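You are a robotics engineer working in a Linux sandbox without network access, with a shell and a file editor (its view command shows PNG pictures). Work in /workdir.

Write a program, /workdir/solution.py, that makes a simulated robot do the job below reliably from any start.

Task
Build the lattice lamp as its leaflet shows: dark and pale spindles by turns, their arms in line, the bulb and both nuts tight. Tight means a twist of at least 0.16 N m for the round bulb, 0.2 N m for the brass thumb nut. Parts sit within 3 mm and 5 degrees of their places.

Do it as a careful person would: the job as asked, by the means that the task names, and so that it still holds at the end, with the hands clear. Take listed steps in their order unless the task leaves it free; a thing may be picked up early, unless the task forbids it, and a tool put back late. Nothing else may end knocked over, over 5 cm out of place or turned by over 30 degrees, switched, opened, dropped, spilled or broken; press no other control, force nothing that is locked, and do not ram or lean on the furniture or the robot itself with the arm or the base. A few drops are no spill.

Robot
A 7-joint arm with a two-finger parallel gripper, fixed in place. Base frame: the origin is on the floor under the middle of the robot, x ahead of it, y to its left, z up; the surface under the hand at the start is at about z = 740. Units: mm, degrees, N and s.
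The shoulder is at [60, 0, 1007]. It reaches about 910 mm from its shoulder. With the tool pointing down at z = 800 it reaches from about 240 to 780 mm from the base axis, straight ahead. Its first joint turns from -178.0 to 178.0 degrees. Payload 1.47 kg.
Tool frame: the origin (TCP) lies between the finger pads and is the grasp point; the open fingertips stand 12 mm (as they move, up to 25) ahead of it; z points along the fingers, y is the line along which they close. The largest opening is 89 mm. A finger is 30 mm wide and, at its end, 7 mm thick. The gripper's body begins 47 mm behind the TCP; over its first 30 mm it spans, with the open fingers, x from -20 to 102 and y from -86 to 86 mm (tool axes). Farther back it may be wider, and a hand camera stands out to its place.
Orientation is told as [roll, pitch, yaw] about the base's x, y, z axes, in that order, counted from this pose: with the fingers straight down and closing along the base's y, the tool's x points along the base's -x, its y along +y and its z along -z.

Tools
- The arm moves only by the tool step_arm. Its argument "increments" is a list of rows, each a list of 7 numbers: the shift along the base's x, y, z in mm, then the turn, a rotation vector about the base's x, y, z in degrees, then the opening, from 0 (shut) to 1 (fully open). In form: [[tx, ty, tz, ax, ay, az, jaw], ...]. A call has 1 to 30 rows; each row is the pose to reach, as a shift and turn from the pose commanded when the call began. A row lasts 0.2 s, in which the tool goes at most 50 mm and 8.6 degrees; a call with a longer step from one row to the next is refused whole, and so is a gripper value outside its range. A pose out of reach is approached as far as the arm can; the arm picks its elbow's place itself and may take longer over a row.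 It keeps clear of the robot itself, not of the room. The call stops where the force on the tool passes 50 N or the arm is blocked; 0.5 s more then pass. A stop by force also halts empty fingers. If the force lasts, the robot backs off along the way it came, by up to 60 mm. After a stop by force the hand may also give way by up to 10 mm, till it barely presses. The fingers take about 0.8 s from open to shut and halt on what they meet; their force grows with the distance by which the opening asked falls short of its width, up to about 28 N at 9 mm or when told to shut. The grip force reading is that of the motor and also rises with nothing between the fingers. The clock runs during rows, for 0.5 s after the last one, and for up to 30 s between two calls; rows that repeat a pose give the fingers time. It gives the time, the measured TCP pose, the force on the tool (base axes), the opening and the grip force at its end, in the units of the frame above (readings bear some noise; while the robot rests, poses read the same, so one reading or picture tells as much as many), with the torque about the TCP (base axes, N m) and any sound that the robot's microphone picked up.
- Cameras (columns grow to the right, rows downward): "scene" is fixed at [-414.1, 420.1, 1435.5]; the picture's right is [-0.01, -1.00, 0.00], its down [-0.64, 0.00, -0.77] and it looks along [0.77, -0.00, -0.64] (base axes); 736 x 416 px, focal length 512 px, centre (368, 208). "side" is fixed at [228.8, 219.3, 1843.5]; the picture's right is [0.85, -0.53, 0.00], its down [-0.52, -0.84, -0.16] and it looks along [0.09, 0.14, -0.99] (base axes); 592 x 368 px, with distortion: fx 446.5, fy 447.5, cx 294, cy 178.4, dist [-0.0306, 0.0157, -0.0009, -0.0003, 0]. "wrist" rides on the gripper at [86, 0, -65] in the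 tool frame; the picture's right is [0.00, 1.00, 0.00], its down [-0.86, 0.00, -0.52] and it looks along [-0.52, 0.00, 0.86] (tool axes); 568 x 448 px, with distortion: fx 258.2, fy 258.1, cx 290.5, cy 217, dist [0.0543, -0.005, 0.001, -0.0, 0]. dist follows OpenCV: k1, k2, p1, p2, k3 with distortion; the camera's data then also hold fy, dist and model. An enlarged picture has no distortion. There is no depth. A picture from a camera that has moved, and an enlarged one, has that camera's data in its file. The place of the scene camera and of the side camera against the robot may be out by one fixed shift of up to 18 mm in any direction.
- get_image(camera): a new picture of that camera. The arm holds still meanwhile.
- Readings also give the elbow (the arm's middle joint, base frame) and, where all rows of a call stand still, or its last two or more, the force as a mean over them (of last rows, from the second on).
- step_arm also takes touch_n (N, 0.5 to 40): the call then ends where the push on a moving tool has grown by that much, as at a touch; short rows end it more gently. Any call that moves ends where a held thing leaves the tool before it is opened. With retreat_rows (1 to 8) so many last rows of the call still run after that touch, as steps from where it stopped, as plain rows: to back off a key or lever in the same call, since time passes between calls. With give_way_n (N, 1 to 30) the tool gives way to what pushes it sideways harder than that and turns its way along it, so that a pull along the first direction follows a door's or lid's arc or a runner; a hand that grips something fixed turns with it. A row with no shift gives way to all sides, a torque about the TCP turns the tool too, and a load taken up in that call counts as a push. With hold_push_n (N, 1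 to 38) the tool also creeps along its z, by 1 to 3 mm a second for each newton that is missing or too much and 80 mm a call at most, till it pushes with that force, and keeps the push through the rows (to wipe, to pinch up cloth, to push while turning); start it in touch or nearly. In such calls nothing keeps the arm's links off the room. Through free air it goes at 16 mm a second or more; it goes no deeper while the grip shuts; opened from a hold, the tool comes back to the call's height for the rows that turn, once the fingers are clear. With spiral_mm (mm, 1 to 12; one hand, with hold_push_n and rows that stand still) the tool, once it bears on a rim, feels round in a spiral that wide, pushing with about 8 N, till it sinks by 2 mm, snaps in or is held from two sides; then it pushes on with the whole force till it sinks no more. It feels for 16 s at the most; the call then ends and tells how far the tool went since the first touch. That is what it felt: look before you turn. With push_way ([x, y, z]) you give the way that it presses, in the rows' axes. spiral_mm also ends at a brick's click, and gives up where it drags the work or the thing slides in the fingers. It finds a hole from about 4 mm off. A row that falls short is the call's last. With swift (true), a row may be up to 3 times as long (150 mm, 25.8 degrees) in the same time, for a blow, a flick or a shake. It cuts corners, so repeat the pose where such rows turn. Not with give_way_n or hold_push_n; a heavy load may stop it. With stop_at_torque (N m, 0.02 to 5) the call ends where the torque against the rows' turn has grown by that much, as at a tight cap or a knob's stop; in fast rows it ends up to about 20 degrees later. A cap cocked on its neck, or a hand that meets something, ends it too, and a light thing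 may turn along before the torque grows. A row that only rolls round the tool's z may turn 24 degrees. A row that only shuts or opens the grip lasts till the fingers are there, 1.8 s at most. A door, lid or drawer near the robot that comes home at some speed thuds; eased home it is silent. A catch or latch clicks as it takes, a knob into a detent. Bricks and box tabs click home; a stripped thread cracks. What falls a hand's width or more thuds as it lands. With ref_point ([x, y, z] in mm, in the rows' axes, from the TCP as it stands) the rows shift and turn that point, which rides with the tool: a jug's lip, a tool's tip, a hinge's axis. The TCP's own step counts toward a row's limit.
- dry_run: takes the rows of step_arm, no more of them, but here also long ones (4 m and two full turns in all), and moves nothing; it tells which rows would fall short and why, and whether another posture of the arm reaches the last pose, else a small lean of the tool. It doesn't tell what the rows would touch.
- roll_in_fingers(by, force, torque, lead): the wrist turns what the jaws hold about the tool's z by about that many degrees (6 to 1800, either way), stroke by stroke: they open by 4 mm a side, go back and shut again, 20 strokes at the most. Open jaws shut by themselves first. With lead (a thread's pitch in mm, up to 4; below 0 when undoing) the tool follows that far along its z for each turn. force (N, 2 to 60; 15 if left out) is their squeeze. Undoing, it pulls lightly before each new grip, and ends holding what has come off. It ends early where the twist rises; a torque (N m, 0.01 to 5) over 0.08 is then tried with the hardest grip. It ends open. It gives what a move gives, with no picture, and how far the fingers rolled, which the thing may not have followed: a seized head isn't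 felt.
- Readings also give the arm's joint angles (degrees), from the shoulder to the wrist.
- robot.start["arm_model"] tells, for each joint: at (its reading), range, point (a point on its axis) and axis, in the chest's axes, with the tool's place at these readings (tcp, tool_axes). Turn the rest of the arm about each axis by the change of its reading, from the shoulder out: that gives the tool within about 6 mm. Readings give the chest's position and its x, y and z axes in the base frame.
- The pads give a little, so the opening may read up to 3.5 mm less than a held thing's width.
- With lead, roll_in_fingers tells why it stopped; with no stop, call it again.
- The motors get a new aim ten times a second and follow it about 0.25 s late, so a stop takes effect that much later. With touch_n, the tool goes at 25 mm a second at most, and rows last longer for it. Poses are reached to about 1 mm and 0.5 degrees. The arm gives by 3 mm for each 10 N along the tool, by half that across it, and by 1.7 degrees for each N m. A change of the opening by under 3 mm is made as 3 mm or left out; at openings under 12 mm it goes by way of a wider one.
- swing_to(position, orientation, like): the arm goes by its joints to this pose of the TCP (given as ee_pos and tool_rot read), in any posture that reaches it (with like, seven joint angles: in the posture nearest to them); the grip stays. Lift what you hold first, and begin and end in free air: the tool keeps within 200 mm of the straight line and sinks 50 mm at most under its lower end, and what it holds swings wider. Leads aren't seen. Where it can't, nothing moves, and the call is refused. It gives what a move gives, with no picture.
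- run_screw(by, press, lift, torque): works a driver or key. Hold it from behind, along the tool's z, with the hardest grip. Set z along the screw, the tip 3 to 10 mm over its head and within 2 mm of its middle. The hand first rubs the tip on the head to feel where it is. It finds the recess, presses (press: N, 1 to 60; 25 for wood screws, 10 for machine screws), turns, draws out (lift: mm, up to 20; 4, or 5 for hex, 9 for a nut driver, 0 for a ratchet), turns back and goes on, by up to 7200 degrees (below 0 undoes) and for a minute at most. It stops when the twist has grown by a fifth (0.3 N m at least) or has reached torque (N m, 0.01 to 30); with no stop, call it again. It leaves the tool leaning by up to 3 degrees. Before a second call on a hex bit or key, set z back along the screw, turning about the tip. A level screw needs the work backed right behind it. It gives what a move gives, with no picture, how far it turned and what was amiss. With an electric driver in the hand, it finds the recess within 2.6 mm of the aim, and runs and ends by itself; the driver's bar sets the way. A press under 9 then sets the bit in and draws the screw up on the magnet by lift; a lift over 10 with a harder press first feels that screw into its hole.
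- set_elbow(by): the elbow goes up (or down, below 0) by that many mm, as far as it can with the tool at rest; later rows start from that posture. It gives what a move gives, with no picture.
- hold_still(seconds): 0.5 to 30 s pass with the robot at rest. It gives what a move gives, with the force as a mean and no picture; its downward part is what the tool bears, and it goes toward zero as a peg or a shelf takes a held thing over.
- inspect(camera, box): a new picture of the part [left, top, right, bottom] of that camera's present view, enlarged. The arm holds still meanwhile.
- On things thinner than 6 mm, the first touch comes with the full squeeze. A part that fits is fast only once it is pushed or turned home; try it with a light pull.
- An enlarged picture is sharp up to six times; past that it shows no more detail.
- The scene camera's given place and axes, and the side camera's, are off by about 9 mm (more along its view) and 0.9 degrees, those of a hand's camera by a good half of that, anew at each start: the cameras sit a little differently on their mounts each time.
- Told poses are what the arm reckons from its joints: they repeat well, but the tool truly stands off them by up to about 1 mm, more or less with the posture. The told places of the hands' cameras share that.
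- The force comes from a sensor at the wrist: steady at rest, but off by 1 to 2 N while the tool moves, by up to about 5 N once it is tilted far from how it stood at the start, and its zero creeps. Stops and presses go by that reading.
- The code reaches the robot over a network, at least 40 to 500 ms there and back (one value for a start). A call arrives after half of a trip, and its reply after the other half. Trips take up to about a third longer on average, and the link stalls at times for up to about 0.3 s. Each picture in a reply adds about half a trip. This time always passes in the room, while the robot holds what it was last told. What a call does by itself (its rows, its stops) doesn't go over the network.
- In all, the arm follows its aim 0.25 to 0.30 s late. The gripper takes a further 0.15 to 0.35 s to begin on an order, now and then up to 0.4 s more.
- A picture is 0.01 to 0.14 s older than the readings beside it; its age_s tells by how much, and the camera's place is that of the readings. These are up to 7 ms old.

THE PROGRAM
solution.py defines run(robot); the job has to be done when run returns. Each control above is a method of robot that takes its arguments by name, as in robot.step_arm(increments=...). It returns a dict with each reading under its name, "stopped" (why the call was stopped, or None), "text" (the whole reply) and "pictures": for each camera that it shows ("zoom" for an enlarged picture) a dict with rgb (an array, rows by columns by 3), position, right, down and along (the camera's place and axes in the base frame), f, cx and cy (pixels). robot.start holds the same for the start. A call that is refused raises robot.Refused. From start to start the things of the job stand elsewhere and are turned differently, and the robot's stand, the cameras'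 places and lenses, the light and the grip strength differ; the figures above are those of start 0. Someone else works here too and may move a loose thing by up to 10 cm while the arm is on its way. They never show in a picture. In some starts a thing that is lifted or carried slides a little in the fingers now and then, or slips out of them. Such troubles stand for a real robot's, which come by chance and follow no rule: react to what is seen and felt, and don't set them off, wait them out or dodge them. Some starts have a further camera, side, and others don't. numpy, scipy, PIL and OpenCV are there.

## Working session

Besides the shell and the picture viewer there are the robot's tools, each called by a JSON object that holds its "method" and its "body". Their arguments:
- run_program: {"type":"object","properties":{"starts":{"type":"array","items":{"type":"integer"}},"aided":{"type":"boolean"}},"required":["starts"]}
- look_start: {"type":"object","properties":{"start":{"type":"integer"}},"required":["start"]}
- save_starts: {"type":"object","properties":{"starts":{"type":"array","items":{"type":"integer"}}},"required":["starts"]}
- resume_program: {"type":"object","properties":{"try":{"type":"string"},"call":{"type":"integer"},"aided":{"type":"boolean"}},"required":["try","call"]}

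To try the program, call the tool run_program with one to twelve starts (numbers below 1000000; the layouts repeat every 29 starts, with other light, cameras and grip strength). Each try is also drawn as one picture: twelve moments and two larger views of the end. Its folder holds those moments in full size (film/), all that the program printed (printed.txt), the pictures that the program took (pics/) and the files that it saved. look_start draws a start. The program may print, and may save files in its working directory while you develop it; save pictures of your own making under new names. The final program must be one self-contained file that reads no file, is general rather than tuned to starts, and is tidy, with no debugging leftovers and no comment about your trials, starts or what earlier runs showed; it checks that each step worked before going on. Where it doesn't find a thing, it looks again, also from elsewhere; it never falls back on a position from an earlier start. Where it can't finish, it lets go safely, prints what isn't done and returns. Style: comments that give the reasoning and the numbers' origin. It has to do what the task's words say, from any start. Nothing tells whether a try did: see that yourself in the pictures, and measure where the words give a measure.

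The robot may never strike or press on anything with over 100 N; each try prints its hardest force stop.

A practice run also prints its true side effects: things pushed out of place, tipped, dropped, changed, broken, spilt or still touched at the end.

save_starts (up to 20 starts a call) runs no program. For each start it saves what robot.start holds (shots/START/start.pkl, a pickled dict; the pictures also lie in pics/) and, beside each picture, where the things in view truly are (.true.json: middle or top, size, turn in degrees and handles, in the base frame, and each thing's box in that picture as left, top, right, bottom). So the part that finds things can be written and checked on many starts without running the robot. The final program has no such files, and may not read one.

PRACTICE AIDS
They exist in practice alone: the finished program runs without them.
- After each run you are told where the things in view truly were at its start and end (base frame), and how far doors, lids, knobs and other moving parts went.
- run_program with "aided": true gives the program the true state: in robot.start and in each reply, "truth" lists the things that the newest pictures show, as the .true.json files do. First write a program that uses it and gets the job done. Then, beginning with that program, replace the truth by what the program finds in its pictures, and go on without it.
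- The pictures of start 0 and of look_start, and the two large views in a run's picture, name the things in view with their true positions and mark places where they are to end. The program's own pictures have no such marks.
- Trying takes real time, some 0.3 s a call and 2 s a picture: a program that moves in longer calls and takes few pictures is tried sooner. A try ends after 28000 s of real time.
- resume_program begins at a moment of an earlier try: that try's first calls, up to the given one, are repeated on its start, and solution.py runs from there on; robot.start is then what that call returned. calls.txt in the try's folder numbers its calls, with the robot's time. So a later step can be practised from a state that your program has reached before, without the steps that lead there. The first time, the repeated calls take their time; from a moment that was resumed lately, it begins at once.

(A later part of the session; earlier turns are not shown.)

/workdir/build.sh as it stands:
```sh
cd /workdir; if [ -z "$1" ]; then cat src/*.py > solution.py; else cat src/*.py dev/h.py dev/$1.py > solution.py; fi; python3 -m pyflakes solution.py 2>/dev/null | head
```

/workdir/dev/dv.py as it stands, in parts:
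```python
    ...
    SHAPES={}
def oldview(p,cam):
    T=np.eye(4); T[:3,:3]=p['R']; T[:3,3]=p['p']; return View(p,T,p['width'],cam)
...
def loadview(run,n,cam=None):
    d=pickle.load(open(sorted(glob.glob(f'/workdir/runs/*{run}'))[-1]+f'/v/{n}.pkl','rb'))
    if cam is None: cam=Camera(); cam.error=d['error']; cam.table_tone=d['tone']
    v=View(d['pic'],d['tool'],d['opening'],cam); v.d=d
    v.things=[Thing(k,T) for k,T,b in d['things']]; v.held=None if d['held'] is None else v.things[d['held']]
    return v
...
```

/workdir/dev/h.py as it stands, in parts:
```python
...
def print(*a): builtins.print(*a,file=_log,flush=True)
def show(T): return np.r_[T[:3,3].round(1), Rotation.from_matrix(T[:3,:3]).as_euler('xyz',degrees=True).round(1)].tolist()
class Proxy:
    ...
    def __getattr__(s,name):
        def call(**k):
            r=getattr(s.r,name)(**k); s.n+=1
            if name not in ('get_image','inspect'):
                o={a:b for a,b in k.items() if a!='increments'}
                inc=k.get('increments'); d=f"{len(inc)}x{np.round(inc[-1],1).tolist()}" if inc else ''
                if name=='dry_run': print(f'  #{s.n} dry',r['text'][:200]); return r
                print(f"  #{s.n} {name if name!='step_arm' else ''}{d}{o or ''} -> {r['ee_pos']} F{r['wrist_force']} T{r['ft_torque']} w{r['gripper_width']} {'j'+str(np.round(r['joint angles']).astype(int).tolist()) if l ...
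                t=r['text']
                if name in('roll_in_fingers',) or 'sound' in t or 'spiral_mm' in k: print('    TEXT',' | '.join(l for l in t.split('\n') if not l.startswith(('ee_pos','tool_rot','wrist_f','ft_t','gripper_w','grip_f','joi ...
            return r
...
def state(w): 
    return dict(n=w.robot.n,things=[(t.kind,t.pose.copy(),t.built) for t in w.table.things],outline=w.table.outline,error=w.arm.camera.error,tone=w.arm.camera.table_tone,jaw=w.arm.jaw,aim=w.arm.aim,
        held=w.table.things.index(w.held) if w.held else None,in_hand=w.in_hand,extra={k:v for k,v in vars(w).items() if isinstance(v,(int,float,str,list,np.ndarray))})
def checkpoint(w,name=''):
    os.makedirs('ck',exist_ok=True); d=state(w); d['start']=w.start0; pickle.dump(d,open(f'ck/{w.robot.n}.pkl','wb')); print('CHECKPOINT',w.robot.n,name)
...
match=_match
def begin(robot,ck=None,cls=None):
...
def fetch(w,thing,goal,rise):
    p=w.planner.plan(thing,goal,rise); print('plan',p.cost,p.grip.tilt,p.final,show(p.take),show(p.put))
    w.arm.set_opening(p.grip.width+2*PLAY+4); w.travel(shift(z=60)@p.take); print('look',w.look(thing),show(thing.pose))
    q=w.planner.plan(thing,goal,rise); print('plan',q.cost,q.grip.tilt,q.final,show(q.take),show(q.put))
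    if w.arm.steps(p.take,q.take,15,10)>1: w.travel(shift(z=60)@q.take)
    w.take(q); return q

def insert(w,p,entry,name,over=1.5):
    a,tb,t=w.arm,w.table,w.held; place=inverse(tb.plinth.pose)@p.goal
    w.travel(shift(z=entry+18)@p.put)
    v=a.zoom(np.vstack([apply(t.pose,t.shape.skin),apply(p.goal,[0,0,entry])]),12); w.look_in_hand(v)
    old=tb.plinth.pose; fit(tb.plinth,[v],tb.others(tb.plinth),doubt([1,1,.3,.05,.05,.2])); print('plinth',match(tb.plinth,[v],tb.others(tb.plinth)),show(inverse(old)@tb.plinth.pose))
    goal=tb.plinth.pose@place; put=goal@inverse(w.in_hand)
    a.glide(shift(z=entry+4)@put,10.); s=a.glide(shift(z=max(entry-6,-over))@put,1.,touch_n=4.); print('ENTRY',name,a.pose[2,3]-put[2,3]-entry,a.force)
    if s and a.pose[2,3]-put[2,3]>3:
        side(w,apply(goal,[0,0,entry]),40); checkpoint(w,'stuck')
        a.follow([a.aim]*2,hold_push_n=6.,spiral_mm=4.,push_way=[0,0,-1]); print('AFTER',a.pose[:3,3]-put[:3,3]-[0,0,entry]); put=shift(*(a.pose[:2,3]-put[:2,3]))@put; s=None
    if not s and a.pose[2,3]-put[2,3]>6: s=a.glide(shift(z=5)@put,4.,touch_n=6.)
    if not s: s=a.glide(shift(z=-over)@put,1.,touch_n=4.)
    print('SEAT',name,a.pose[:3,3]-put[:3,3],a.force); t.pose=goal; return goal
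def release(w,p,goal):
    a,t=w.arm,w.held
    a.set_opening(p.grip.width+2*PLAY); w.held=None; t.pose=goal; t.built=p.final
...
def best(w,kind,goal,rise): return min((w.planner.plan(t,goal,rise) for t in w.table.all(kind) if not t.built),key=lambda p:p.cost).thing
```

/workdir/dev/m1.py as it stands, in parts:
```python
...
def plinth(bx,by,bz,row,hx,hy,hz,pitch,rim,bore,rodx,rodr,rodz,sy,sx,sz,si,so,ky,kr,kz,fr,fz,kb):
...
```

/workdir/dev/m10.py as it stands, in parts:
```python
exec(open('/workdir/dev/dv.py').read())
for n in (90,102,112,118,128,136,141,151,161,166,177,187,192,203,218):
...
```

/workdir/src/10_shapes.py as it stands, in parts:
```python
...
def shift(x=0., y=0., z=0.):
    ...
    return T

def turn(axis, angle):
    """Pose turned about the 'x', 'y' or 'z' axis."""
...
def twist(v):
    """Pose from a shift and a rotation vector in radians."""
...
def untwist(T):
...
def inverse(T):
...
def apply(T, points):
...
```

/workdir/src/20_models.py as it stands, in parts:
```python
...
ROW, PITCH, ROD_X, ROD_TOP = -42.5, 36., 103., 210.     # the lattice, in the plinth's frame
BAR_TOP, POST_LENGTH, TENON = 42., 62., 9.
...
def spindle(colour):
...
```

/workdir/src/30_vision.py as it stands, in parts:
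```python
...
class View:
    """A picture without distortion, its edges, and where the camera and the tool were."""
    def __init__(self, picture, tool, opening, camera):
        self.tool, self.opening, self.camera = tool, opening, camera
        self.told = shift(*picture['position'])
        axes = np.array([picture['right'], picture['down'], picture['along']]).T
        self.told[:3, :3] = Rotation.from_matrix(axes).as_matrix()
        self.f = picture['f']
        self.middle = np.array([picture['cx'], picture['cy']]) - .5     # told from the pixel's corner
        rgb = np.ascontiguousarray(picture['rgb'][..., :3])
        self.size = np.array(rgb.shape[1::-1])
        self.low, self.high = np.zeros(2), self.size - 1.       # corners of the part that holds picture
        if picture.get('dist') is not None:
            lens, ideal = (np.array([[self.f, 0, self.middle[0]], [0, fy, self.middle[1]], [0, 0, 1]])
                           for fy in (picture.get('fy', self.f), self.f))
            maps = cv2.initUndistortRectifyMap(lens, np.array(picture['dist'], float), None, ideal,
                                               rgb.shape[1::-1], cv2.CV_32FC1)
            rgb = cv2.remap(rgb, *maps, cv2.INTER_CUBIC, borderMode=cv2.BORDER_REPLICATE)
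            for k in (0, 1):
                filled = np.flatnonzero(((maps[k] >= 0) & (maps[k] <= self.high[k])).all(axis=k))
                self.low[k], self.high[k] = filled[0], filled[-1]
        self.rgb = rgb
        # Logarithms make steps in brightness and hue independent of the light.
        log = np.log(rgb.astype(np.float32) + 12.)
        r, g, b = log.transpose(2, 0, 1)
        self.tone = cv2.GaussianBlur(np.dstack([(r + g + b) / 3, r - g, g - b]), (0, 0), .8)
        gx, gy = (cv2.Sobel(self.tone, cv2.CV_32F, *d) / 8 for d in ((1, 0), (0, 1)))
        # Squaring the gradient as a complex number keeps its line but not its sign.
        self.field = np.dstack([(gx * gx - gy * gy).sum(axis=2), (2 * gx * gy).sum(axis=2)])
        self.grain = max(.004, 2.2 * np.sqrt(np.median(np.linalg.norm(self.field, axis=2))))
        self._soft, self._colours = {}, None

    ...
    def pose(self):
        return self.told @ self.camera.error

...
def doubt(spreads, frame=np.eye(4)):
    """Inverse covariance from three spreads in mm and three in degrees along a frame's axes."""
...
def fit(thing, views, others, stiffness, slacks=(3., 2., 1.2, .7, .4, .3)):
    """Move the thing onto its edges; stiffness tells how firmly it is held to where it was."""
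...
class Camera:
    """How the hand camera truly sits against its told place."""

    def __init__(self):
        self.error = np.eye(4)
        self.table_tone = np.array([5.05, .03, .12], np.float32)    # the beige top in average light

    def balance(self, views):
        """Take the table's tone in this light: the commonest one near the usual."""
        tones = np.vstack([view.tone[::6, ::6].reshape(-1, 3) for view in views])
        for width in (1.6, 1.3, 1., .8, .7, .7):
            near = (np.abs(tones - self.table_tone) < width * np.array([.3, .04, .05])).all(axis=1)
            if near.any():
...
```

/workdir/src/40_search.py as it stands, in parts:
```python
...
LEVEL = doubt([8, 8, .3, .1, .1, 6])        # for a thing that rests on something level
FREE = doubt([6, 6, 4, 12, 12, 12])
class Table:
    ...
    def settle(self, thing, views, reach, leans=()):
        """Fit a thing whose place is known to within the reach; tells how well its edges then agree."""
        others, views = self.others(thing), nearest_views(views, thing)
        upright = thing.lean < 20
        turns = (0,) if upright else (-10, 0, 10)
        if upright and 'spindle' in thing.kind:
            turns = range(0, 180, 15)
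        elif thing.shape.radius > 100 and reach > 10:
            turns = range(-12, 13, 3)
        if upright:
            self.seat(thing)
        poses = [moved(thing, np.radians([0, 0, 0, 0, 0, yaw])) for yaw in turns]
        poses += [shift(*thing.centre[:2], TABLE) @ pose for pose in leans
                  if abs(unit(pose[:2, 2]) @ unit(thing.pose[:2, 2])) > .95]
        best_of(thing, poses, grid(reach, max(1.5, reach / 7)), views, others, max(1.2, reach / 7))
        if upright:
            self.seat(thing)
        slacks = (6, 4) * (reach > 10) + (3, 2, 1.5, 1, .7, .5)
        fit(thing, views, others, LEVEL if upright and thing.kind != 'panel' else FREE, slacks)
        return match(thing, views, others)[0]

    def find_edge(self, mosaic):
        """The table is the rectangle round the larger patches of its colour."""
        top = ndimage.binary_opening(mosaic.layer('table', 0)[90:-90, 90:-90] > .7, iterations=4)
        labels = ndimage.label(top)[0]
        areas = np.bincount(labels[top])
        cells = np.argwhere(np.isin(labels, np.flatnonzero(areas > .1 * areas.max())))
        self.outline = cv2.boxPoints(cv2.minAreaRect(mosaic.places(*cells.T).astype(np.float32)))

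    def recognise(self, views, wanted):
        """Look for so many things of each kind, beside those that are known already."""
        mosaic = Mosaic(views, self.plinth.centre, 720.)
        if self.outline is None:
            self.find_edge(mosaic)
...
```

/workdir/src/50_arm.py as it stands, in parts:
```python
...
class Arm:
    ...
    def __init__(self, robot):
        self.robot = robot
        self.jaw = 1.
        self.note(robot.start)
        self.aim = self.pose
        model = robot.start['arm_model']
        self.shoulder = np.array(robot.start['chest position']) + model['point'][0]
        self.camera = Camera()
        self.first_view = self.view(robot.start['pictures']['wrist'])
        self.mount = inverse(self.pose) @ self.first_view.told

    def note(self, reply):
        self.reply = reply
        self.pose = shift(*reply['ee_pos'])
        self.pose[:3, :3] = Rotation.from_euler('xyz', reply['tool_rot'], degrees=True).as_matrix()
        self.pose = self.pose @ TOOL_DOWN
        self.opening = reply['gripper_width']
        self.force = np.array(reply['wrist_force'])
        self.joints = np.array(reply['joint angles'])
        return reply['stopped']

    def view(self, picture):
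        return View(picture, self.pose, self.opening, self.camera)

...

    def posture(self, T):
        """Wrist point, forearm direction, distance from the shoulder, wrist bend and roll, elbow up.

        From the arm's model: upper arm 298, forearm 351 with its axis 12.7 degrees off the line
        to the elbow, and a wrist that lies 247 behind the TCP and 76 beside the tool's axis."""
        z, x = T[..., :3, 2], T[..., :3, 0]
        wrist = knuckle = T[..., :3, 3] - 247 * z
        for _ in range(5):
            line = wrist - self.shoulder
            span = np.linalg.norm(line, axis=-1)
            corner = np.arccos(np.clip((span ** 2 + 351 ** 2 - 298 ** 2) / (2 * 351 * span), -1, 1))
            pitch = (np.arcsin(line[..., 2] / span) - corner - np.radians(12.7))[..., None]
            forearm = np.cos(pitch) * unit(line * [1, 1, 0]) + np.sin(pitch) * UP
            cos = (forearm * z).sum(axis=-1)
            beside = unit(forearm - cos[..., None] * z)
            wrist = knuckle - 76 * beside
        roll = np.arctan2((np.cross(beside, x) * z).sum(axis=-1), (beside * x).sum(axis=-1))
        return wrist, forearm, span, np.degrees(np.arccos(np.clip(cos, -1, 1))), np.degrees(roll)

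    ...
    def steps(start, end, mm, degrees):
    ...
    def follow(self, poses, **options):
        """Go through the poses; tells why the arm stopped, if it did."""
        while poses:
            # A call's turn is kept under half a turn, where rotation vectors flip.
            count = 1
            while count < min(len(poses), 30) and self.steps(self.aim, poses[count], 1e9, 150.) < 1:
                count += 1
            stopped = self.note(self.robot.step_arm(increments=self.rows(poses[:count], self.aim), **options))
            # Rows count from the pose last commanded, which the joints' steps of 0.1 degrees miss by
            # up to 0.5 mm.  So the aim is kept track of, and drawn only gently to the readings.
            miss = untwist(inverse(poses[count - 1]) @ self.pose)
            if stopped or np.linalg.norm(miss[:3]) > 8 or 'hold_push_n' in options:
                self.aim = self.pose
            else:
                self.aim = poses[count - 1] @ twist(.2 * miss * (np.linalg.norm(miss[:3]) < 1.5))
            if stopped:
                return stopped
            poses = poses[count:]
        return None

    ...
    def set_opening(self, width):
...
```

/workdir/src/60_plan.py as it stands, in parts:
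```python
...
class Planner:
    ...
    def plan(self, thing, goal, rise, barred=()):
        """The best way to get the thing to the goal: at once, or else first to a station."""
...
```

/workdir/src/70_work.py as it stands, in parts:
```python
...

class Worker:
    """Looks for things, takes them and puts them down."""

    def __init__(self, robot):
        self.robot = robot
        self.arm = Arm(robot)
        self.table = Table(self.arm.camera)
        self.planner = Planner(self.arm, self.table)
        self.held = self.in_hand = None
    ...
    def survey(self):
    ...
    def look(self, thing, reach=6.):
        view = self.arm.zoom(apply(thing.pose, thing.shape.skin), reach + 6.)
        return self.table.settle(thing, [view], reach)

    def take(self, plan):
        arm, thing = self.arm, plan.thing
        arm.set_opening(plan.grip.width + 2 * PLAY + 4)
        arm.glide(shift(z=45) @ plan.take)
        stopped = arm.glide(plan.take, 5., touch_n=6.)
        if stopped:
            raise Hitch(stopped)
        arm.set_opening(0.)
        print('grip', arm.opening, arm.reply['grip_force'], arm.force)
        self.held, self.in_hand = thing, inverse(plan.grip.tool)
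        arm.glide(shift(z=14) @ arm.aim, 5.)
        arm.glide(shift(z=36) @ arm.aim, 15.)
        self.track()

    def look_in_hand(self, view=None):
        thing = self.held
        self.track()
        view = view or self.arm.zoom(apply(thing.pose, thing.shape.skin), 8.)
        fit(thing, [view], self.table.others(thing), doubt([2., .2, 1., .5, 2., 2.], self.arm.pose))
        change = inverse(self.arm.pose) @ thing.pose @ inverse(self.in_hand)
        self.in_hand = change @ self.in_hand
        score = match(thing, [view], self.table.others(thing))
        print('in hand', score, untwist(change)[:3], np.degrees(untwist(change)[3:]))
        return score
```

{"method": "resume_program", "body": {"try": "runs/009_start0", "call": 47}}

```text
start 0: the program ran to its end; ended at 133 s after 30 calls; force stops 0; side effects: none; picture: runs/013_start0/film.png
truly, at the start (base frame, mm): weighted lamp plinth middle [444.0, 391.0, 845.0], turned -49.0 degrees; dark spindle middle [317.0, 771.0, 780.0], turned 69.0 degrees; dark spindle middle [260.0, 681.0, 791.0], turned -45.0 degrees; dark spindle middle [363.0, 713.0, 780.0], turned -96.0 degrees; dark spindle middle [327.0, 613.0, 791.0], turned -45.0 degrees; dark spindle middle [398.0, 639.0, 780.0], turned 14.0 degrees; pale spindle middle [576.0, 216.0, 791.0], turned -45.0 degrees; pale spindle middle [610.0, 182.0, 791.0], turned -45.0 degrees; pale spindle middle [666.0, 206.0, 780.0], turned -49.0 degrees; pale spindle middle [592.0, 100.0, 780.0], turned 140.0 degrees; pale spindle middle [711.0, 81.0, 791.0], turned -45.0 degrees; bored post middle [144.0, 359.0, 771.0], turned -154.0 degrees; bored post middle [129.0, 692.0, 751.0], turned -34.0 degrees; bored post middle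 [441.0, 607.0, 771.0], turned 114.0 degrees; bored post middle [220.0, 797.0, 771.0], turned 28.0 degrees; middle rail middle [102.0, 536.0, 750.0], turned 136.0 degrees
truly, at the end (base frame, mm): weighted lamp plinth middle [444.0, 391.0, 845.0], turned -49.0 degrees; dark spindle middle [317.0, 771.0, 780.0], turned 69.0 degrees; dark spindle middle [260.0, 681.0, 791.0], turned -45.0 degrees; dark spindle middle [363.0, 713.0, 780.0], turned -96.0 degrees; dark spindle middle [327.0, 613.0, 791.0], turned -45.0 degrees; dark spindle middle [398.0, 639.0, 780.0], turned 14.0 degrees; pale spindle middle [576.0, 216.0, 791.0], turned -45.0 degrees; pale spindle middle [610.0, 182.0, 791.0], turned -45.0 degrees; pale spindle middle [666.0, 206.0, 780.0], turned -49.0 degrees; pale spindle middle [592.0, 100.0, 780.0], turned 140.0 degrees; pale spindle middle [711.0, 81.0, 791.0], turned -45.0 degrees; bored post middle [144.0, 359.0, 771.0], turned -154.0 degrees; bored post middle [129.0, 692.0, 751.0], turned -34.0 degrees; bored post middle [441.0, 607.0, 771.0], turned 114.0 degrees; bored post middle [220.0, 797.0, 771.0], turned 28.0 degrees; middle rail middle [102.0, 536.0, 750.0], turned 136.0 degrees
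```

```bash
cd /workdir; grep -v '^  #' runs/013_start0/log.txt | cut -c1-330
```

```text
['stopped', 'text', '5.60 times; it has an f, cx and cy of its own', 'pictures']
0 moved [0. 0. 0.] vs aim [-0.1 -0.6  0.2] d [-0.77 -0.69  0.35] [-31.1, -0.0, 90.2]
1 moved [0. 0. 0.] vs aim [-0.1 -0.6  0.2] d [-0.67 -0.79  0.25] [-31.1, -0.0, 90.2]
2 moved [ 0.  -0.1 -0.2] vs aim [-0.1 -0.7  0. ]
0 moved [0. 0. 0.] vs aim [-0.3  0.5  0.3] d [-0.74 -1.12 -0.47] [-31.2, -0.0, 90.0]
1 moved [0. 0. 0.] vs aim [-0.3  0.5  0.3] d [-0.54 -1.22 -0.27] [-31.2, 0.0, 90.1]
2 moved [ 0.2 -0.2 -0.5] vs aim [-0.1  0.3 -0.2]
0 moved [0. 0. 0.] vs aim [-0.3  0.1 -0.4] d [-0.35 -1.43  0.81] [-31.1, 0.0, 90.1]
1 moved [0. 0. 0.] vs aim [-0.3  0.1 -0.4] d [-0.25 -1.33  0.61] [-31.1, 0.0, 90.0]
2 moved [ 0.4 -0.5  0.3] vs aim [ 0.1 -0.4 -0.1]
0 moved [0. 0. 0.] vs aim [ 0.  -0.4  0.1] d [-0.4  -0.59  0.84] [-31.1, 0.1, 90.0]
1 moved [0. 0. 0.] vs aim [ 0.  -0.4  0.1] d [-0.3  -0.69  0.64] [-31.2, 0.1, 90.1]
2 moved [ 0.3 -0.1  0. ] vs aim [ 0.3 -0.5  0.1]
0 moved [0. 0. 0.] vs aim [-0.3 -0.3  0. ] d [-0.49 -0.7   0.81] [-31.1, 0.0, 90.1]
1 moved [0. 0. 0.] vs aim [-0.3 -0.3  0. ] d [-0.39 -0.7   1.11] [-31.1, 0.0, 90.1]
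2 moved [0.1 0.  0.5] vs aim [-0.2 -0.3  0.5]
0 moved [0. 0. 0.] vs aim [ 0.5 -0.3  0.6] d [-0.76 -0.25  0.54] [-31.2, 0.1, 90.0]
1 moved [0. 0. 0.] vs aim [ 0.5 -0.3  0.6] d [-0.86 -0.25  0.34] [-31.2, 0.1, 90.0]
2 moved [-0.3  0.  -0.4] vs aim [ 0.2 -0.3  0.2]
0 moved [0. 0. 0.] vs aim [-0.2 -0.5 -0.4] d [-0.44 -0.91  0.5 ] [-31.1, 0.0, 90.0]
1 moved [0. 0. 0.] vs aim [-0.2 -0.5 -0.4] d [-0.34 -0.61  0.5 ] [-31.1, 0.0, 89.9]
2 moved [ 0.   0.5 -0.1] vs aim [-0.2  0.  -0.5]
```

```bash
cd /workdir; python3 - <<'E'
def sub(p,*pairs):
    s=open(p).read()
    for a,b in pairs:
        assert a in s,(p,a); s=s.replace(a,b)
    open(p,'w').write(s)
open('/workdir/dev/ed.py','w').write('''def sub(p,*pairs):
    p='/workdir/'+p; s=open(p).read()
    for a,b in pairs:
        assert a in s,(p,a); s=s.replace(a,b)
    open(p,'w').write(s)
def cut(p,a,b,new):
    p='/workdir/'+p; s=open(p).read(); i=s.index(a); j=s.index(b,i) if b else len(s); open(p,'w').write(s[:i]+new+s[j:])
''')
exec(open('/workdir/dev/ed.py').read())
cut('src/30_vision.py',"        self.told = shift(*picture['position'])","        self.f = picture['f']","")
sub('src/30_vision.py',("return self.told @ self.camera.error","return self.tool @ self.camera.mount @ self.camera.error"),
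 ('''    """How the hand camera truly sits against its told place."""

    def __init__(self):
''','''    """Where the hand camera is told to sit on the tool, and how it truly sits against that."""

    def __init__(self, picture, tool):
        told = shift(*picture['position'])
        told[:3, :3] = Rotation.from_matrix(np.array([picture['right'], picture['down'], picture['along']]).T).as_matrix()
        self.mount = inverse(tool) @ told
        self.f, self.middle = picture['f'], np.array([picture['cx'], picture['cy']])
        self.size = np.array(picture['rgb'].shape[1::-1])
'''))
cut('src/50_arm.py',"        self.camera = Camera()","    def note(","        self.camera = Camera(robot.start['pictures']['wrist'], self.pose)\n\n")
cut('src/50_arm.py',"    def view(self","    def posture(",'''    def rest(self):
        """Let the arm settle, which takes it longer than a call lasts, and read where it is.

        Rows count from the pose last commanded, which the joints' steps of 0.1 degrees miss by up to
        0.5 mm.  So that aim is kept track of, and drawn only part of the way to each reading."""
        self.note(self.robot.hold_still(seconds=.5))
        miss = untwist(inverse(self.aim) @ self.pose)
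        if np.linalg.norm(self.force - self.free_force) < 4:
            self.aim = self.aim @ twist(miss * (.4 if np.linalg.norm(miss[:3]) < 1.3 else .8))

    def view(self, picture):
        return View(picture, self.pose, self.opening, self.camera)

    def wide(self):
        self.rest()
        return self.view(self.robot.get_image(camera='wrist')['pictures']['wrist'])

    def zoom(self, points, margin=12.):
        """An enlarged picture of the points and so many mm around them."""
        self.rest()
        camera = self.camera
        local = apply(inverse(self.pose @ camera.mount @ camera.error), points)
        scale = camera.f / np.maximum(local[:, 2:], 20.)
        uv = camera.middle + scale * local[:, :2]
        low, high = np.clip([(uv - scale * margin).min(axis=0), (uv + scale * margin).max(axis=0)], 0, camera.size)
        size = camera.size * np.clip(((high - low) / camera.size).max(), .2, 1.)
        corner = np.clip((low + high - size) / 2, 0, camera.size - size)
        box = [int(v) for v in np.r_[corner, corner + size]]
        return self.view(self.robot.inspect(camera='wrist', box=box)['pictures']['zoom'])

''')
cut('src/50_arm.py',"            # Rows count from the pose last commanded, which the joints' steps of 0.1 degrees miss by\n            # up to","            if stopped:\n                return stopped\n            poses","""            lost = stopped or 'hold_push_n' in options or self.steps(poses[count - 1], self.pose, 10., 4.) > 1
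            self.aim = self.pose if lost else poses[count - 1]
""")
sub('src/50_arm.py',("        self.aim = self.pose\n        model","        self.aim, self.free_force = self.pose, np.zeros(3)\n        model"))
sub('src/70_work.py',("""        self.held, self.in_hand = thing, inverse(plan.grip.tool)""","""        arm.rest()
        self.held, self.in_hand = thing, squared(inverse(arm.pose) @ thing.pose, inverse(plan.grip.tool))"""),
 ("doubt([2., .2, 1., .5, 2., 2.], self.arm.pose))","doubt([1., .02, 1., .03, 1.5, .03], self.arm.pose))"),
 ("class Worker:",'''def squared(seen, planned):
    """A part's pose in the closed hand: the pads centre it, and leave it its place and lean in their plane."""
    change = untwist(seen @ inverse(planned))
    return twist(change * [1, 0, 1, 0, 1, 0]) @ planned


class Worker:'''))
sub('dev/dv.py',("def oldview(p,cam):","""_C=Camera
def Camera():
    c=_C.__new__(_C); c.mount=shift(86,0,-65)@turn('z',90)@turn('x',-31.13); c.error=np.eye(4); c.table_tone=np.array([5.05,.03,.12],np.float32); return c
def oldview(p,cam):"""),("cam.error=d['error'];","cam.error=d['error']; cam.mount=d.get('mount',cam.mount);"))
sub('dev/h.py',("error=w.arm.camera.error,","error=w.arm.camera.error,mount=w.arm.camera.mount,"),("            if name not in ('get_image','inspect'):","            if name not in ('get_image','inspect','hold_still'):"))
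cut('src/40_search.py',"        fit(thing, views, others, LEVEL if upright","    def find_edge",'''        fit(thing, views, others, LEVEL if upright and thing.kind != 'panel' else FREE, slacks)
        return match(thing, views, others)[0]

    def find_arms(self, spindle, views):
        """Turn a standing spindle so that most of its edges are borne out: its arms then add to them."""
        others, start = self.others(spindle), spindle.pose
        evidence = []
        for yaw in range(0, 180, 10):
            spindle.pose = start @ turn('z', yaw)
            share, count = match(spindle, views, others)
            evidence.append((share - .25) * count)
        spindle.pose = start @ turn('z', 10 * np.argmax(evidence))
        fit(spindle, views, others, LEVEL, (1., .7, .5, .4, .3))

''')
sub('src/70_work.py',("        return self.table.settle(thing, [view], reach)","""        self.table.settle(thing, [view], reach)
        if 'spindle' in thing.kind and thing.lean < 20:
            self.table.find_arms(thing, [view])
        return match(thing, [view], self.table.others(thing))[0]"""))
E
python3 - <<'E'
exec(open('/workdir/dev/dv.py').read())
print(show(Camera().mount)); v=loadview('012_start0',218); 
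E
cat > dev/x4.py <<'E'
def run(robot):
    w=begin(robot); w.survey(); w.arm.set_opening(40); checkpoint(w,'survey'); a=w.arm; tb=w.table
    for t in w.table.things: print(t.kind,show(t.pose),getattr(t,'dbg',''))
    for x in (-ROD_X,ROD_X):
        g=tb.plinth.pose@shift(x,ROW,BAR_TOP); p=fetch(w,best(w,'post',g,180),g,180); release(w,p,insert(w,p,ROD_TOP-BAR_TOP,'post')); checkpoint(w,'post')
    for k in (-2,2,-1,1,0):
        g=tb.plinth.pose@shift(k*PITCH,ROW,BAR_TOP-TENON); p=fetch(w,best(w,('dark','pale')[k%2]+' spindle',g,30),g,30); assert p.final; release(w,p,insert(w,p,TENON,'sp')); checkpoint(w,'sp')
E
sed -i "s/put,1.,touch_n=4.); print('ENTRY'/put,1.,touch_n=8.); print('ENTRY'/; s/put,4.,touch_n=6.)/put,4.,touch_n=10.)/; s/put,1.,touch_n=4.)$/put,1.,touch_n=8.)/" dev/h.py; bash build.sh x4
```

```text
[86.0, 0.0, -65.0, -31.13, 0.0, 90.0]
```

{"method": "run_program", "body": {"starts": [0,1]}}

```text
start 0: the program ran to its end; ended at 528 s after 278 calls; force stops 0; side effects: none; picture: runs/014_start0/film.png
truly, at the start (base frame, mm): weighted lamp plinth middle [444.0, 391.0, 845.0], turned -49.0 degrees; dark spindle middle [317.0, 771.0, 780.0], turned 69.0 degrees; dark spindle middle [260.0, 681.0, 791.0], turned -45.0 degrees; dark spindle middle [363.0, 713.0, 780.0], turned -96.0 degrees; dark spindle middle [327.0, 613.0, 791.0], turned -45.0 degrees; dark spindle middle [398.0, 639.0, 780.0], turned 14.0 degrees; pale spindle middle [576.0, 216.0, 791.0], turned -45.0 degrees; pale spindle middle [610.0, 182.0, 791.0], turned -45.0 degrees; pale spindle middle [666.0, 206.0, 780.0], turned -49.0 degrees; pale spindle middle [592.0, 100.0, 780.0], turned 140.0 degrees; pale spindle middle [711.0, 81.0, 791.0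], turned -45.0 degrees; bored post middle [144.0, 359.0, 771.0], turned -154.0 degrees; bored post middle [129.0, 692.0, 751.0], turned -34.0 degrees; bored post middle [441.0, 607.0, 771.0], turned 114.0 degrees; bored post middle [220.0, 797.0, 771.0], turned 28.0 degrees; middle rail middle [102.0, 536.0, 750.0], turned 136.0 degrees
truly, at the end (base frame, mm): weighted lamp plinth middle [444.0, 391.0, 845.0], turned -49.0 degrees; dark spindle middle [317.0, 771.0, 780.0], turned 69.0 degrees; dark spindle middle [341.0, 341.0, 749.0], turned -128.0 degrees; dark spindle middle [363.0, 713.0, 780.0], turned -96.0 degrees; dark spindle middle [512.0, 383.0, 773.0], turned -109.0 degrees; dark spindle middle [412.0, 363.0, 813.0], turned 131.0 degrees; pale spindle middle [576.0, 216.0, 791.0], turned -45.0 degrees; pale spindle middle [610.0, 182.0, 791.0], turned -45.0 degrees; pale spindle middle [666.0, 206.0, 780.0], turned -49.0 degrees; pale spindle middle [435.0, 336.0, 813.0], turned -49.0 degrees; pale spindle middle [311.0, 402.0, 749.0], turned 29.0 degrees; bored post middle [88.0, 445.0, 751.0], turned 99.0 degrees; bored post middle [129.0, 692.0, 751.0], turned -34.0 degrees; bored post middle [479.0, 285.0, 813.0], turned 111.0 degrees; bored post middle [220.0, 797.0, 771.0], turned 28.0 degrees; middle rail middle [102.0, 536.0, 750.0], turned 136.0 degrees

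start 1: the program ran to its end; ended at 518 s after 277 calls; force stops 0; side effects: none; picture: runs/014_start1/film.png
truly, at the start (base frame, mm): weighted lamp plinth middle [446.0, 311.0, 845.0], turned 57.0 degrees; dark spindle middle [161.0, 766.0, 780.0], turned -4.0 degrees; dark spindle middle [224.0, 646.0, 791.0], turned -45.0 degrees; dark spindle middle [258.0, 612.0, 791.0], turned -45.0 degrees; dark spindle middle [356.0, 605.0, 780.0], turned -82.0 degrees; dark spindle middle [326.0, 544.0, 791.0], turned -45.0 degrees; pale spindle middle [484.0, 150.0, 780.0], turned -77.0 degrees; pale spindle middle [520.0, 119.0, 780.0], turned -139.0 degrees; pale spindle middle [608.0, 113.0, 791.0], turned -45.0 degrees; pale spindle middle [642.0, 79.0, 791.0], turned -45.0 degrees; pale spindle middle [725.0, -11.0, 780.0], turned 87.0 degrees; bored post middle [299.0, 689.0, 771.0], turned -124.0 degrees; bored post middle [115.0, 527.0, 771.0], turned -176.0 degrees; bored post middle [114.0, 664.0, 771.0], turned -149.0 degrees; bored post middle [68.0, 594.0, 771.0], turned -170.0 degrees; middle rail middle [128.0, 353.0, 750.0], turned -40.0 degrees
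truly, at the end (base frame, mm): weighted lamp plinth middle [449.0, 311.0, 845.0], turned 55.0 degrees; dark spindle middle [161.0, 766.0, 780.0], turned -4.0 degrees; dark spindle middle [224.0, 646.0, 791.0], turned -45.0 degrees; dark spindle middle [546.0, 434.0, 762.0], turned -30.0 degrees; dark spindle middle [484.0, 287.0, 813.0], turned 57.0 degrees; dark spindle middle [464.0, 132.0, 754.0], turned -166.0 degrees; pale spindle middle [487.0, 147.0, 752.0], turned -162.0 degrees; pale spindle middle [520.0, 119.0, 780.0], turned -138.0 degrees; pale spindle middle [504.0, 316.0, 813.0], turned 57.0 degrees; pale spindle middle [642.0, 79.0, 791.0], turned -45.0 degrees; pale spindle middle [464.0, 257.0, 813.0], turned 57.0 degrees; bored post middle [299.0, 689.0, 771.0], turned -124.0 degrees; bored post middle [543.0, 372.0, 813.0], turned 9.0 degrees; bored post middle [114.0, 664.0, 771.0], turned -149.0 degrees; bored post middle [384.0, 295.0, 775.0], turned 12.0 degrees; middle rail middle [128.0, 353.0, 750.0], turned -40.0 degrees
```

```bash
cd /workdir; for s in 0 1; do sed -n '/CHECKPOINT.*survey/,$p' runs/014_start$s/log.txt | grep -E '^(look|in hand|plinth \(|ENTRY|SEAT|CHECK |AFTER)' | sed 's/np.float64//; s/\([0-9]\.[0-9][0-9]\)[0-9]*/\1/g'; echo; done
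```

```text
look 0.68 [144.2, 358.7, 739.5, 0.0, 0.1, -0.0]
in hand ((0.28), 399) [-0.53  0.   -0.86] [-0.    2.94  0.  ]
plinth ((0.66), 92) [-0.3, -0.1, -0.0, 0.0, -0.0, -0.0]
ENTRY post 0.42 [ 1.4 -0.7  1. ]
AFTER [-1.64 -0.19 -0.28]
SEAT post [ -0.1   -0.3  167.42] [ 1.5 -0.4 -0.2]
CHECK (0.0, 0) [0.0, 0.0, 0.0, 0.0, 0.0, 0.0]
look 0.69 [440.4, 607.0, 739.4, 0.1, 0.1, -0.0]
in hand ((0.51), 416) [ 1.3  0.  -1.3] [-0.    0.07  0.  ]
plinth ((0.78), 71) [0.2, 0.1, -0.1, -0.0, 0.0, -0.0]
ENTRY post -6.01 [ 1.1 -0.2  0.8]
SEAT post [0.33 0.5  0.08] [-0.1 -0.6  3.9]
CHECK ((0.65), 589) [-0.1, 0.7, -0.1, 0.2, 0.9, -0.0]
look 0.84 [259.2, 681.0, 749.5, -0.0, -0.1, 134.8]
in hand ((0.33), 79) [ 0.04 -0.    0.55] [-0.   -0.62  0.  ]
plinth ((0.72), 147) [-0.5, -0.0, -0.2, 0.0, -0.0, -0.0]
ENTRY sp -1.20 [ 0.  -0.3  1.3]
AFTER [ 0.86  0.92 -1.41]
SEAT sp [-0.8   0.8   7.69] [ 0.4 -0.1  1.1]
CHECK ((0.58), 261) [0.7, 0.7, 0.2, 0.5, -0.3, 0.2]
look 0.86 [327.0, 613.1, 749.9, 0.0, -0.1, 135.0]
in hand ((0.46), 157) [0.08 0.   0.26] [ 0.   -0.24 -0.  ]
plinth ((0.77), 148) [0.9, -0.1, -0.1, 0.0, -0.0, -0.0]
ENTRY sp -0.60 [0.  0.1 0.6]
AFTER [ 1.22  0.97 -0.7 ]
SEAT sp [-0.8 -0.5  8.3] [0.3 0.1 0.7]
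CHECK ((0.59), 566) [4.7, -0.1, 1.5, -0.3, -2.1, -0.0]
look 0.82 [711.3, 80.2, 750.7, -0.0, -0.2, 134.7]
in hand ((0.32), 356) [ 0.83 -0.   -0.43] [-0.   0.4 -0. ]
plinth ((0.76), 131) [-0.0, 0.0, -0.0, 0.0, -0.0, -0.0]
ENTRY sp 0.50 [ 0.3 -0.1  1. ]
AFTER [1.31 0.02 0.5 ]
SEAT sp [-0.3  0.4  9.4] [ 0.4 -0.1  1.3]
CHECK ((0.37), 437) [-0.9, 0.4, -0.2, 0.1, 1.1, -0.6]
look 0.81 [592.1, 100.6, 739.8, -0.1, 0.2, 140.8]
in hand ((0.71), 384) [-0.7  -0.02  0.16] [-0.02  1.24 -0.01]
plinth ((0.78), 82) [-0.3, -0.0, 0.1, 0.0, 0.0, 0.0]
ENTRY sp -5.74 [0.6 0.1 0.1]
SEAT sp [0.49 0.14 0.86] [-0.7 -1.4  4.9]
CHECK ((0.80), 430) [0.1, 0.1, 0.4, -0.1, 0.4, 0.2]
look 0.85 [398.5, 638.4, 739.6, 0.1, 0.2, 14.0]
in hand ((0.76), 487) [-0.51 -0.04 -0.03] [-0.04 -0.52 -0.01]
plinth ((0.76), 106) [0.3, 0.1, -0.1, 0.0, 0.0, -0.0]
ENTRY sp -6.02 [0.2 0.1 0.6]
SEAT sp [ 0.19 -0.07 -0.13] [-0.6 -0.6  3.5]
CHECK ((0.82), 444) [-0.4, 0.0, -0.2, 0.0, 0.5, 0.4]

look 0.66 [68.6, 593.9, 740.3, -0.0, -0.1, -0.0]
in hand ((0.35), 399) [-0.03 -0.   -1.39] [ 0.    1.88 -0.  ]
plinth ((0.74), 17) [0.2, 0.4, -0.1, -0.0, -0.0, -0.0]
ENTRY post 0.69 [0.1 0.2 0.5]
AFTER [-0.68  1.03 -0.01]
SEAT post [  1.1   -1.3  167.39] [ 0.4 -0.1 -0.2]
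CHECK (0.0, 0) [0.0, 0.0, 0.0, 0.0, 0.0, 0.0]
look 0.68 [115.5, 526.7, 740.1, -0.1, -0.1, 0.0]
in hand ((0.55), 412) [ 0.25  0.   -0.11] [-0.  -0.5  0. ]
plinth ((0.75), 17) [-0.4, 0.2, -0.0, -0.0, -0.0, 0.0]
ENTRY post -6.26 [ 0.5 -0.3 -0.1]
SEAT post [ 0.77 -0.17  0.13] [ 0.  -0.9  2.8]
CHECK ((0.67), 610) [-0.6, -0.3, 0.3, -0.1, 1.1, -0.0]
look 0.80 [326.0, 544.3, 750.8, -0.0, -0.1, 135.4]
in hand ((0.32), 35) [ 0.58 -0.    0.4 ] [ 0.   0.5 -0. ]
plinth ((0.63), 114) [-0.2, -0.9, -0.1, -0.0, -0.0, 0.0]
ENTRY sp -0.86 [ 0.4 -0.2  0.2]
AFTER [-0.13 -0.23 -1.06]
SEAT sp [-0.1   1.1   7.84] [ 1.  -0.3  0.2]
CHECK ((0.39), 570) [1.2, 0.4, 0.4, 0.1, -0.8, -0.5]
look 0.83 [258.2, 612.0, 750.8, -0.0, -0.1, 135.5]
in hand ((0.41), 478) [ 1.49 -0.    0.6 ] [-0.   -1.17  0.  ]
plinth ((0.26), 162) [1.6, -0.4, 0.2, 0.0, -0.0, -0.0]
ENTRY sp -1.26 [-0.4 -1.3  5.9]
SEAT sp [0.27 0.27 7.54] [0.7 0.2 0.5]
CHECK ((0.51), 562) [2.8, 0.2, 1.0, 0.7, -1.0, 1.5]
look 0.85 [725.8, -11.3, 740.0, -0.1, 0.1, 87.9]
in hand ((0.69), 529) [-0.09  0.01 -0.04] [ 0.01 -0.15 -0.  ]
plinth ((0.49), 149) [0.7, -1.5, -0.1, -0.0, -0.0, -0.0]
ENTRY sp -2.82 [ 0.5 -2.4  1.1]
AFTER [-0.27 -1.65 -9.33]
SEAT sp [ 0.2   0.4  -0.33] [0.8 0.4 2.1]
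CHECK ((0.76), 512) [-0.9, -0.8, 0.6, -0.1, 0.4, 0.8]
look 0.79 [608.2, 113.1, 751.2, -0.0, 0.1, 136.2]
in hand ((0.72), 515) [ 0.81  0.01 -0.32] [ 0.01 -1.27 -0.  ]
plinth ((0.41), 154) [0.7, -2.0, 0.0, -0.0, -0.0, -0.0]
ENTRY sp -2.14 [ 0.5 -0.6  0.1]
AFTER [-1.36 -1.64 -8.84]
SEAT sp [0.1  0.   0.06] [-0.3 -0.9  4.5]
CHECK ((0.74), 501) [2.3, 0.3, 0.4, 0.1, 0.2, 0.2]
look 0.82 [357.0, 605.4, 739.9, -0.0, 0.1, 98.9]
in hand ((0.72), 489) [ 0.46  0.02 -0.17] [ 0.01 -0.37  0.  ]
plinth ((0.56), 130) [0.1, 0.5, 0.0, 0.0, -0.0, -0.1]
ENTRY sp -0.95 [ 0.2 -0.5  0.1]
AFTER [-0.81 -1.36 -8.95]
SEAT sp [-0.1   0.2  -0.05] [-0.5 -0.6  3. ]
CHECK ((0.72), 439) [0.6, 0.1, 0.1, 0.1, 1.2, 0.9]
```

```bash
cd /workdir && wc -l src/* dev/* && cat build.sh && ls runs
```

```text
   229 src/10_shapes.py
    99 src/20_models.py
   283 src/30_vision.py
   255 src/40_search.py
   103 src/45_grips.py
   164 src/50_arm.py
   119 src/60_plan.py
   103 src/70_work.py
    52 dev/base.py
     1 dev/cal1.pkl
     0 dev/cal10.pkl
     0 dev/cal13.pkl
     0 dev/cal14.pkl
     1 dev/cal17.pkl
     0 dev/cal18.pkl
     3 dev/cal19.pkl
     1 dev/cal2.pkl
     1 dev/cal4.pkl
     0 dev/cal8.pkl
     0 dev/cam0.pkl
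    72 dev/dv.py
    16 dev/e1.py
    32 dev/e2.py
    24 dev/e3.py
    36 dev/e4.py
     7 dev/ed.py
    89 dev/h.py
    21 dev/m1.py
     7 dev/m10.py
    37 dev/m2.py
    12 dev/m3.py
    24 dev/m4.py
    23 dev/m5.py
    13 dev/m6.py
    11 dev/m7.py
    40 dev/m8.py
    24 dev/m9.py
    14 dev/mont.py
    31 dev/rect.py
     1 dev/run11.sh
     1 dev/run7.sh
    10 dev/sh.py
     7 dev/t1.py
     6 dev/t10.py
    24 dev/t11.py
    10 dev/t2.py
    20 dev/t3.py
    22 dev/t4.py
    13 dev/t5.py
    15 dev/t6.py
    20 dev/t7.py
     7 dev/t8.py
    18 dev/t9.py
     8 dev/world1.pkl
     4 dev/world10.pkl
     7 dev/world13.pkl
     5 dev/world14.pkl
     9 dev/world17.pkl
     9 dev/world18.pkl
     8 dev/world19.pkl
     7 dev/world2.pkl
     5 dev/world4.pkl
    17 dev/world8.pkl
     3 dev/x1.py
    15 dev/x2.py
    16 dev/x3.py
     7 dev/x4.py
    12 dev/x5.py
  2253 total
cd /workdir; if [ -z "$1" ]; then cat src/*.py > solution.py; else cat src/*.py dev/h.py dev/$1.py > solution.py; fi; python3 -m pyflakes solution.py 2>/dev/null | head
002_start1
003_start0
005_start0
006_start0
007_start1
007_start10
007_start13
007_start14
007_start17
007_start18
007_start19
007_start2
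007_start4
007_start8
008_start0
008_start6
009_start0
009_start4
010_start0
011_start0
012_start0
013_start0
014_start0
014_start1
```

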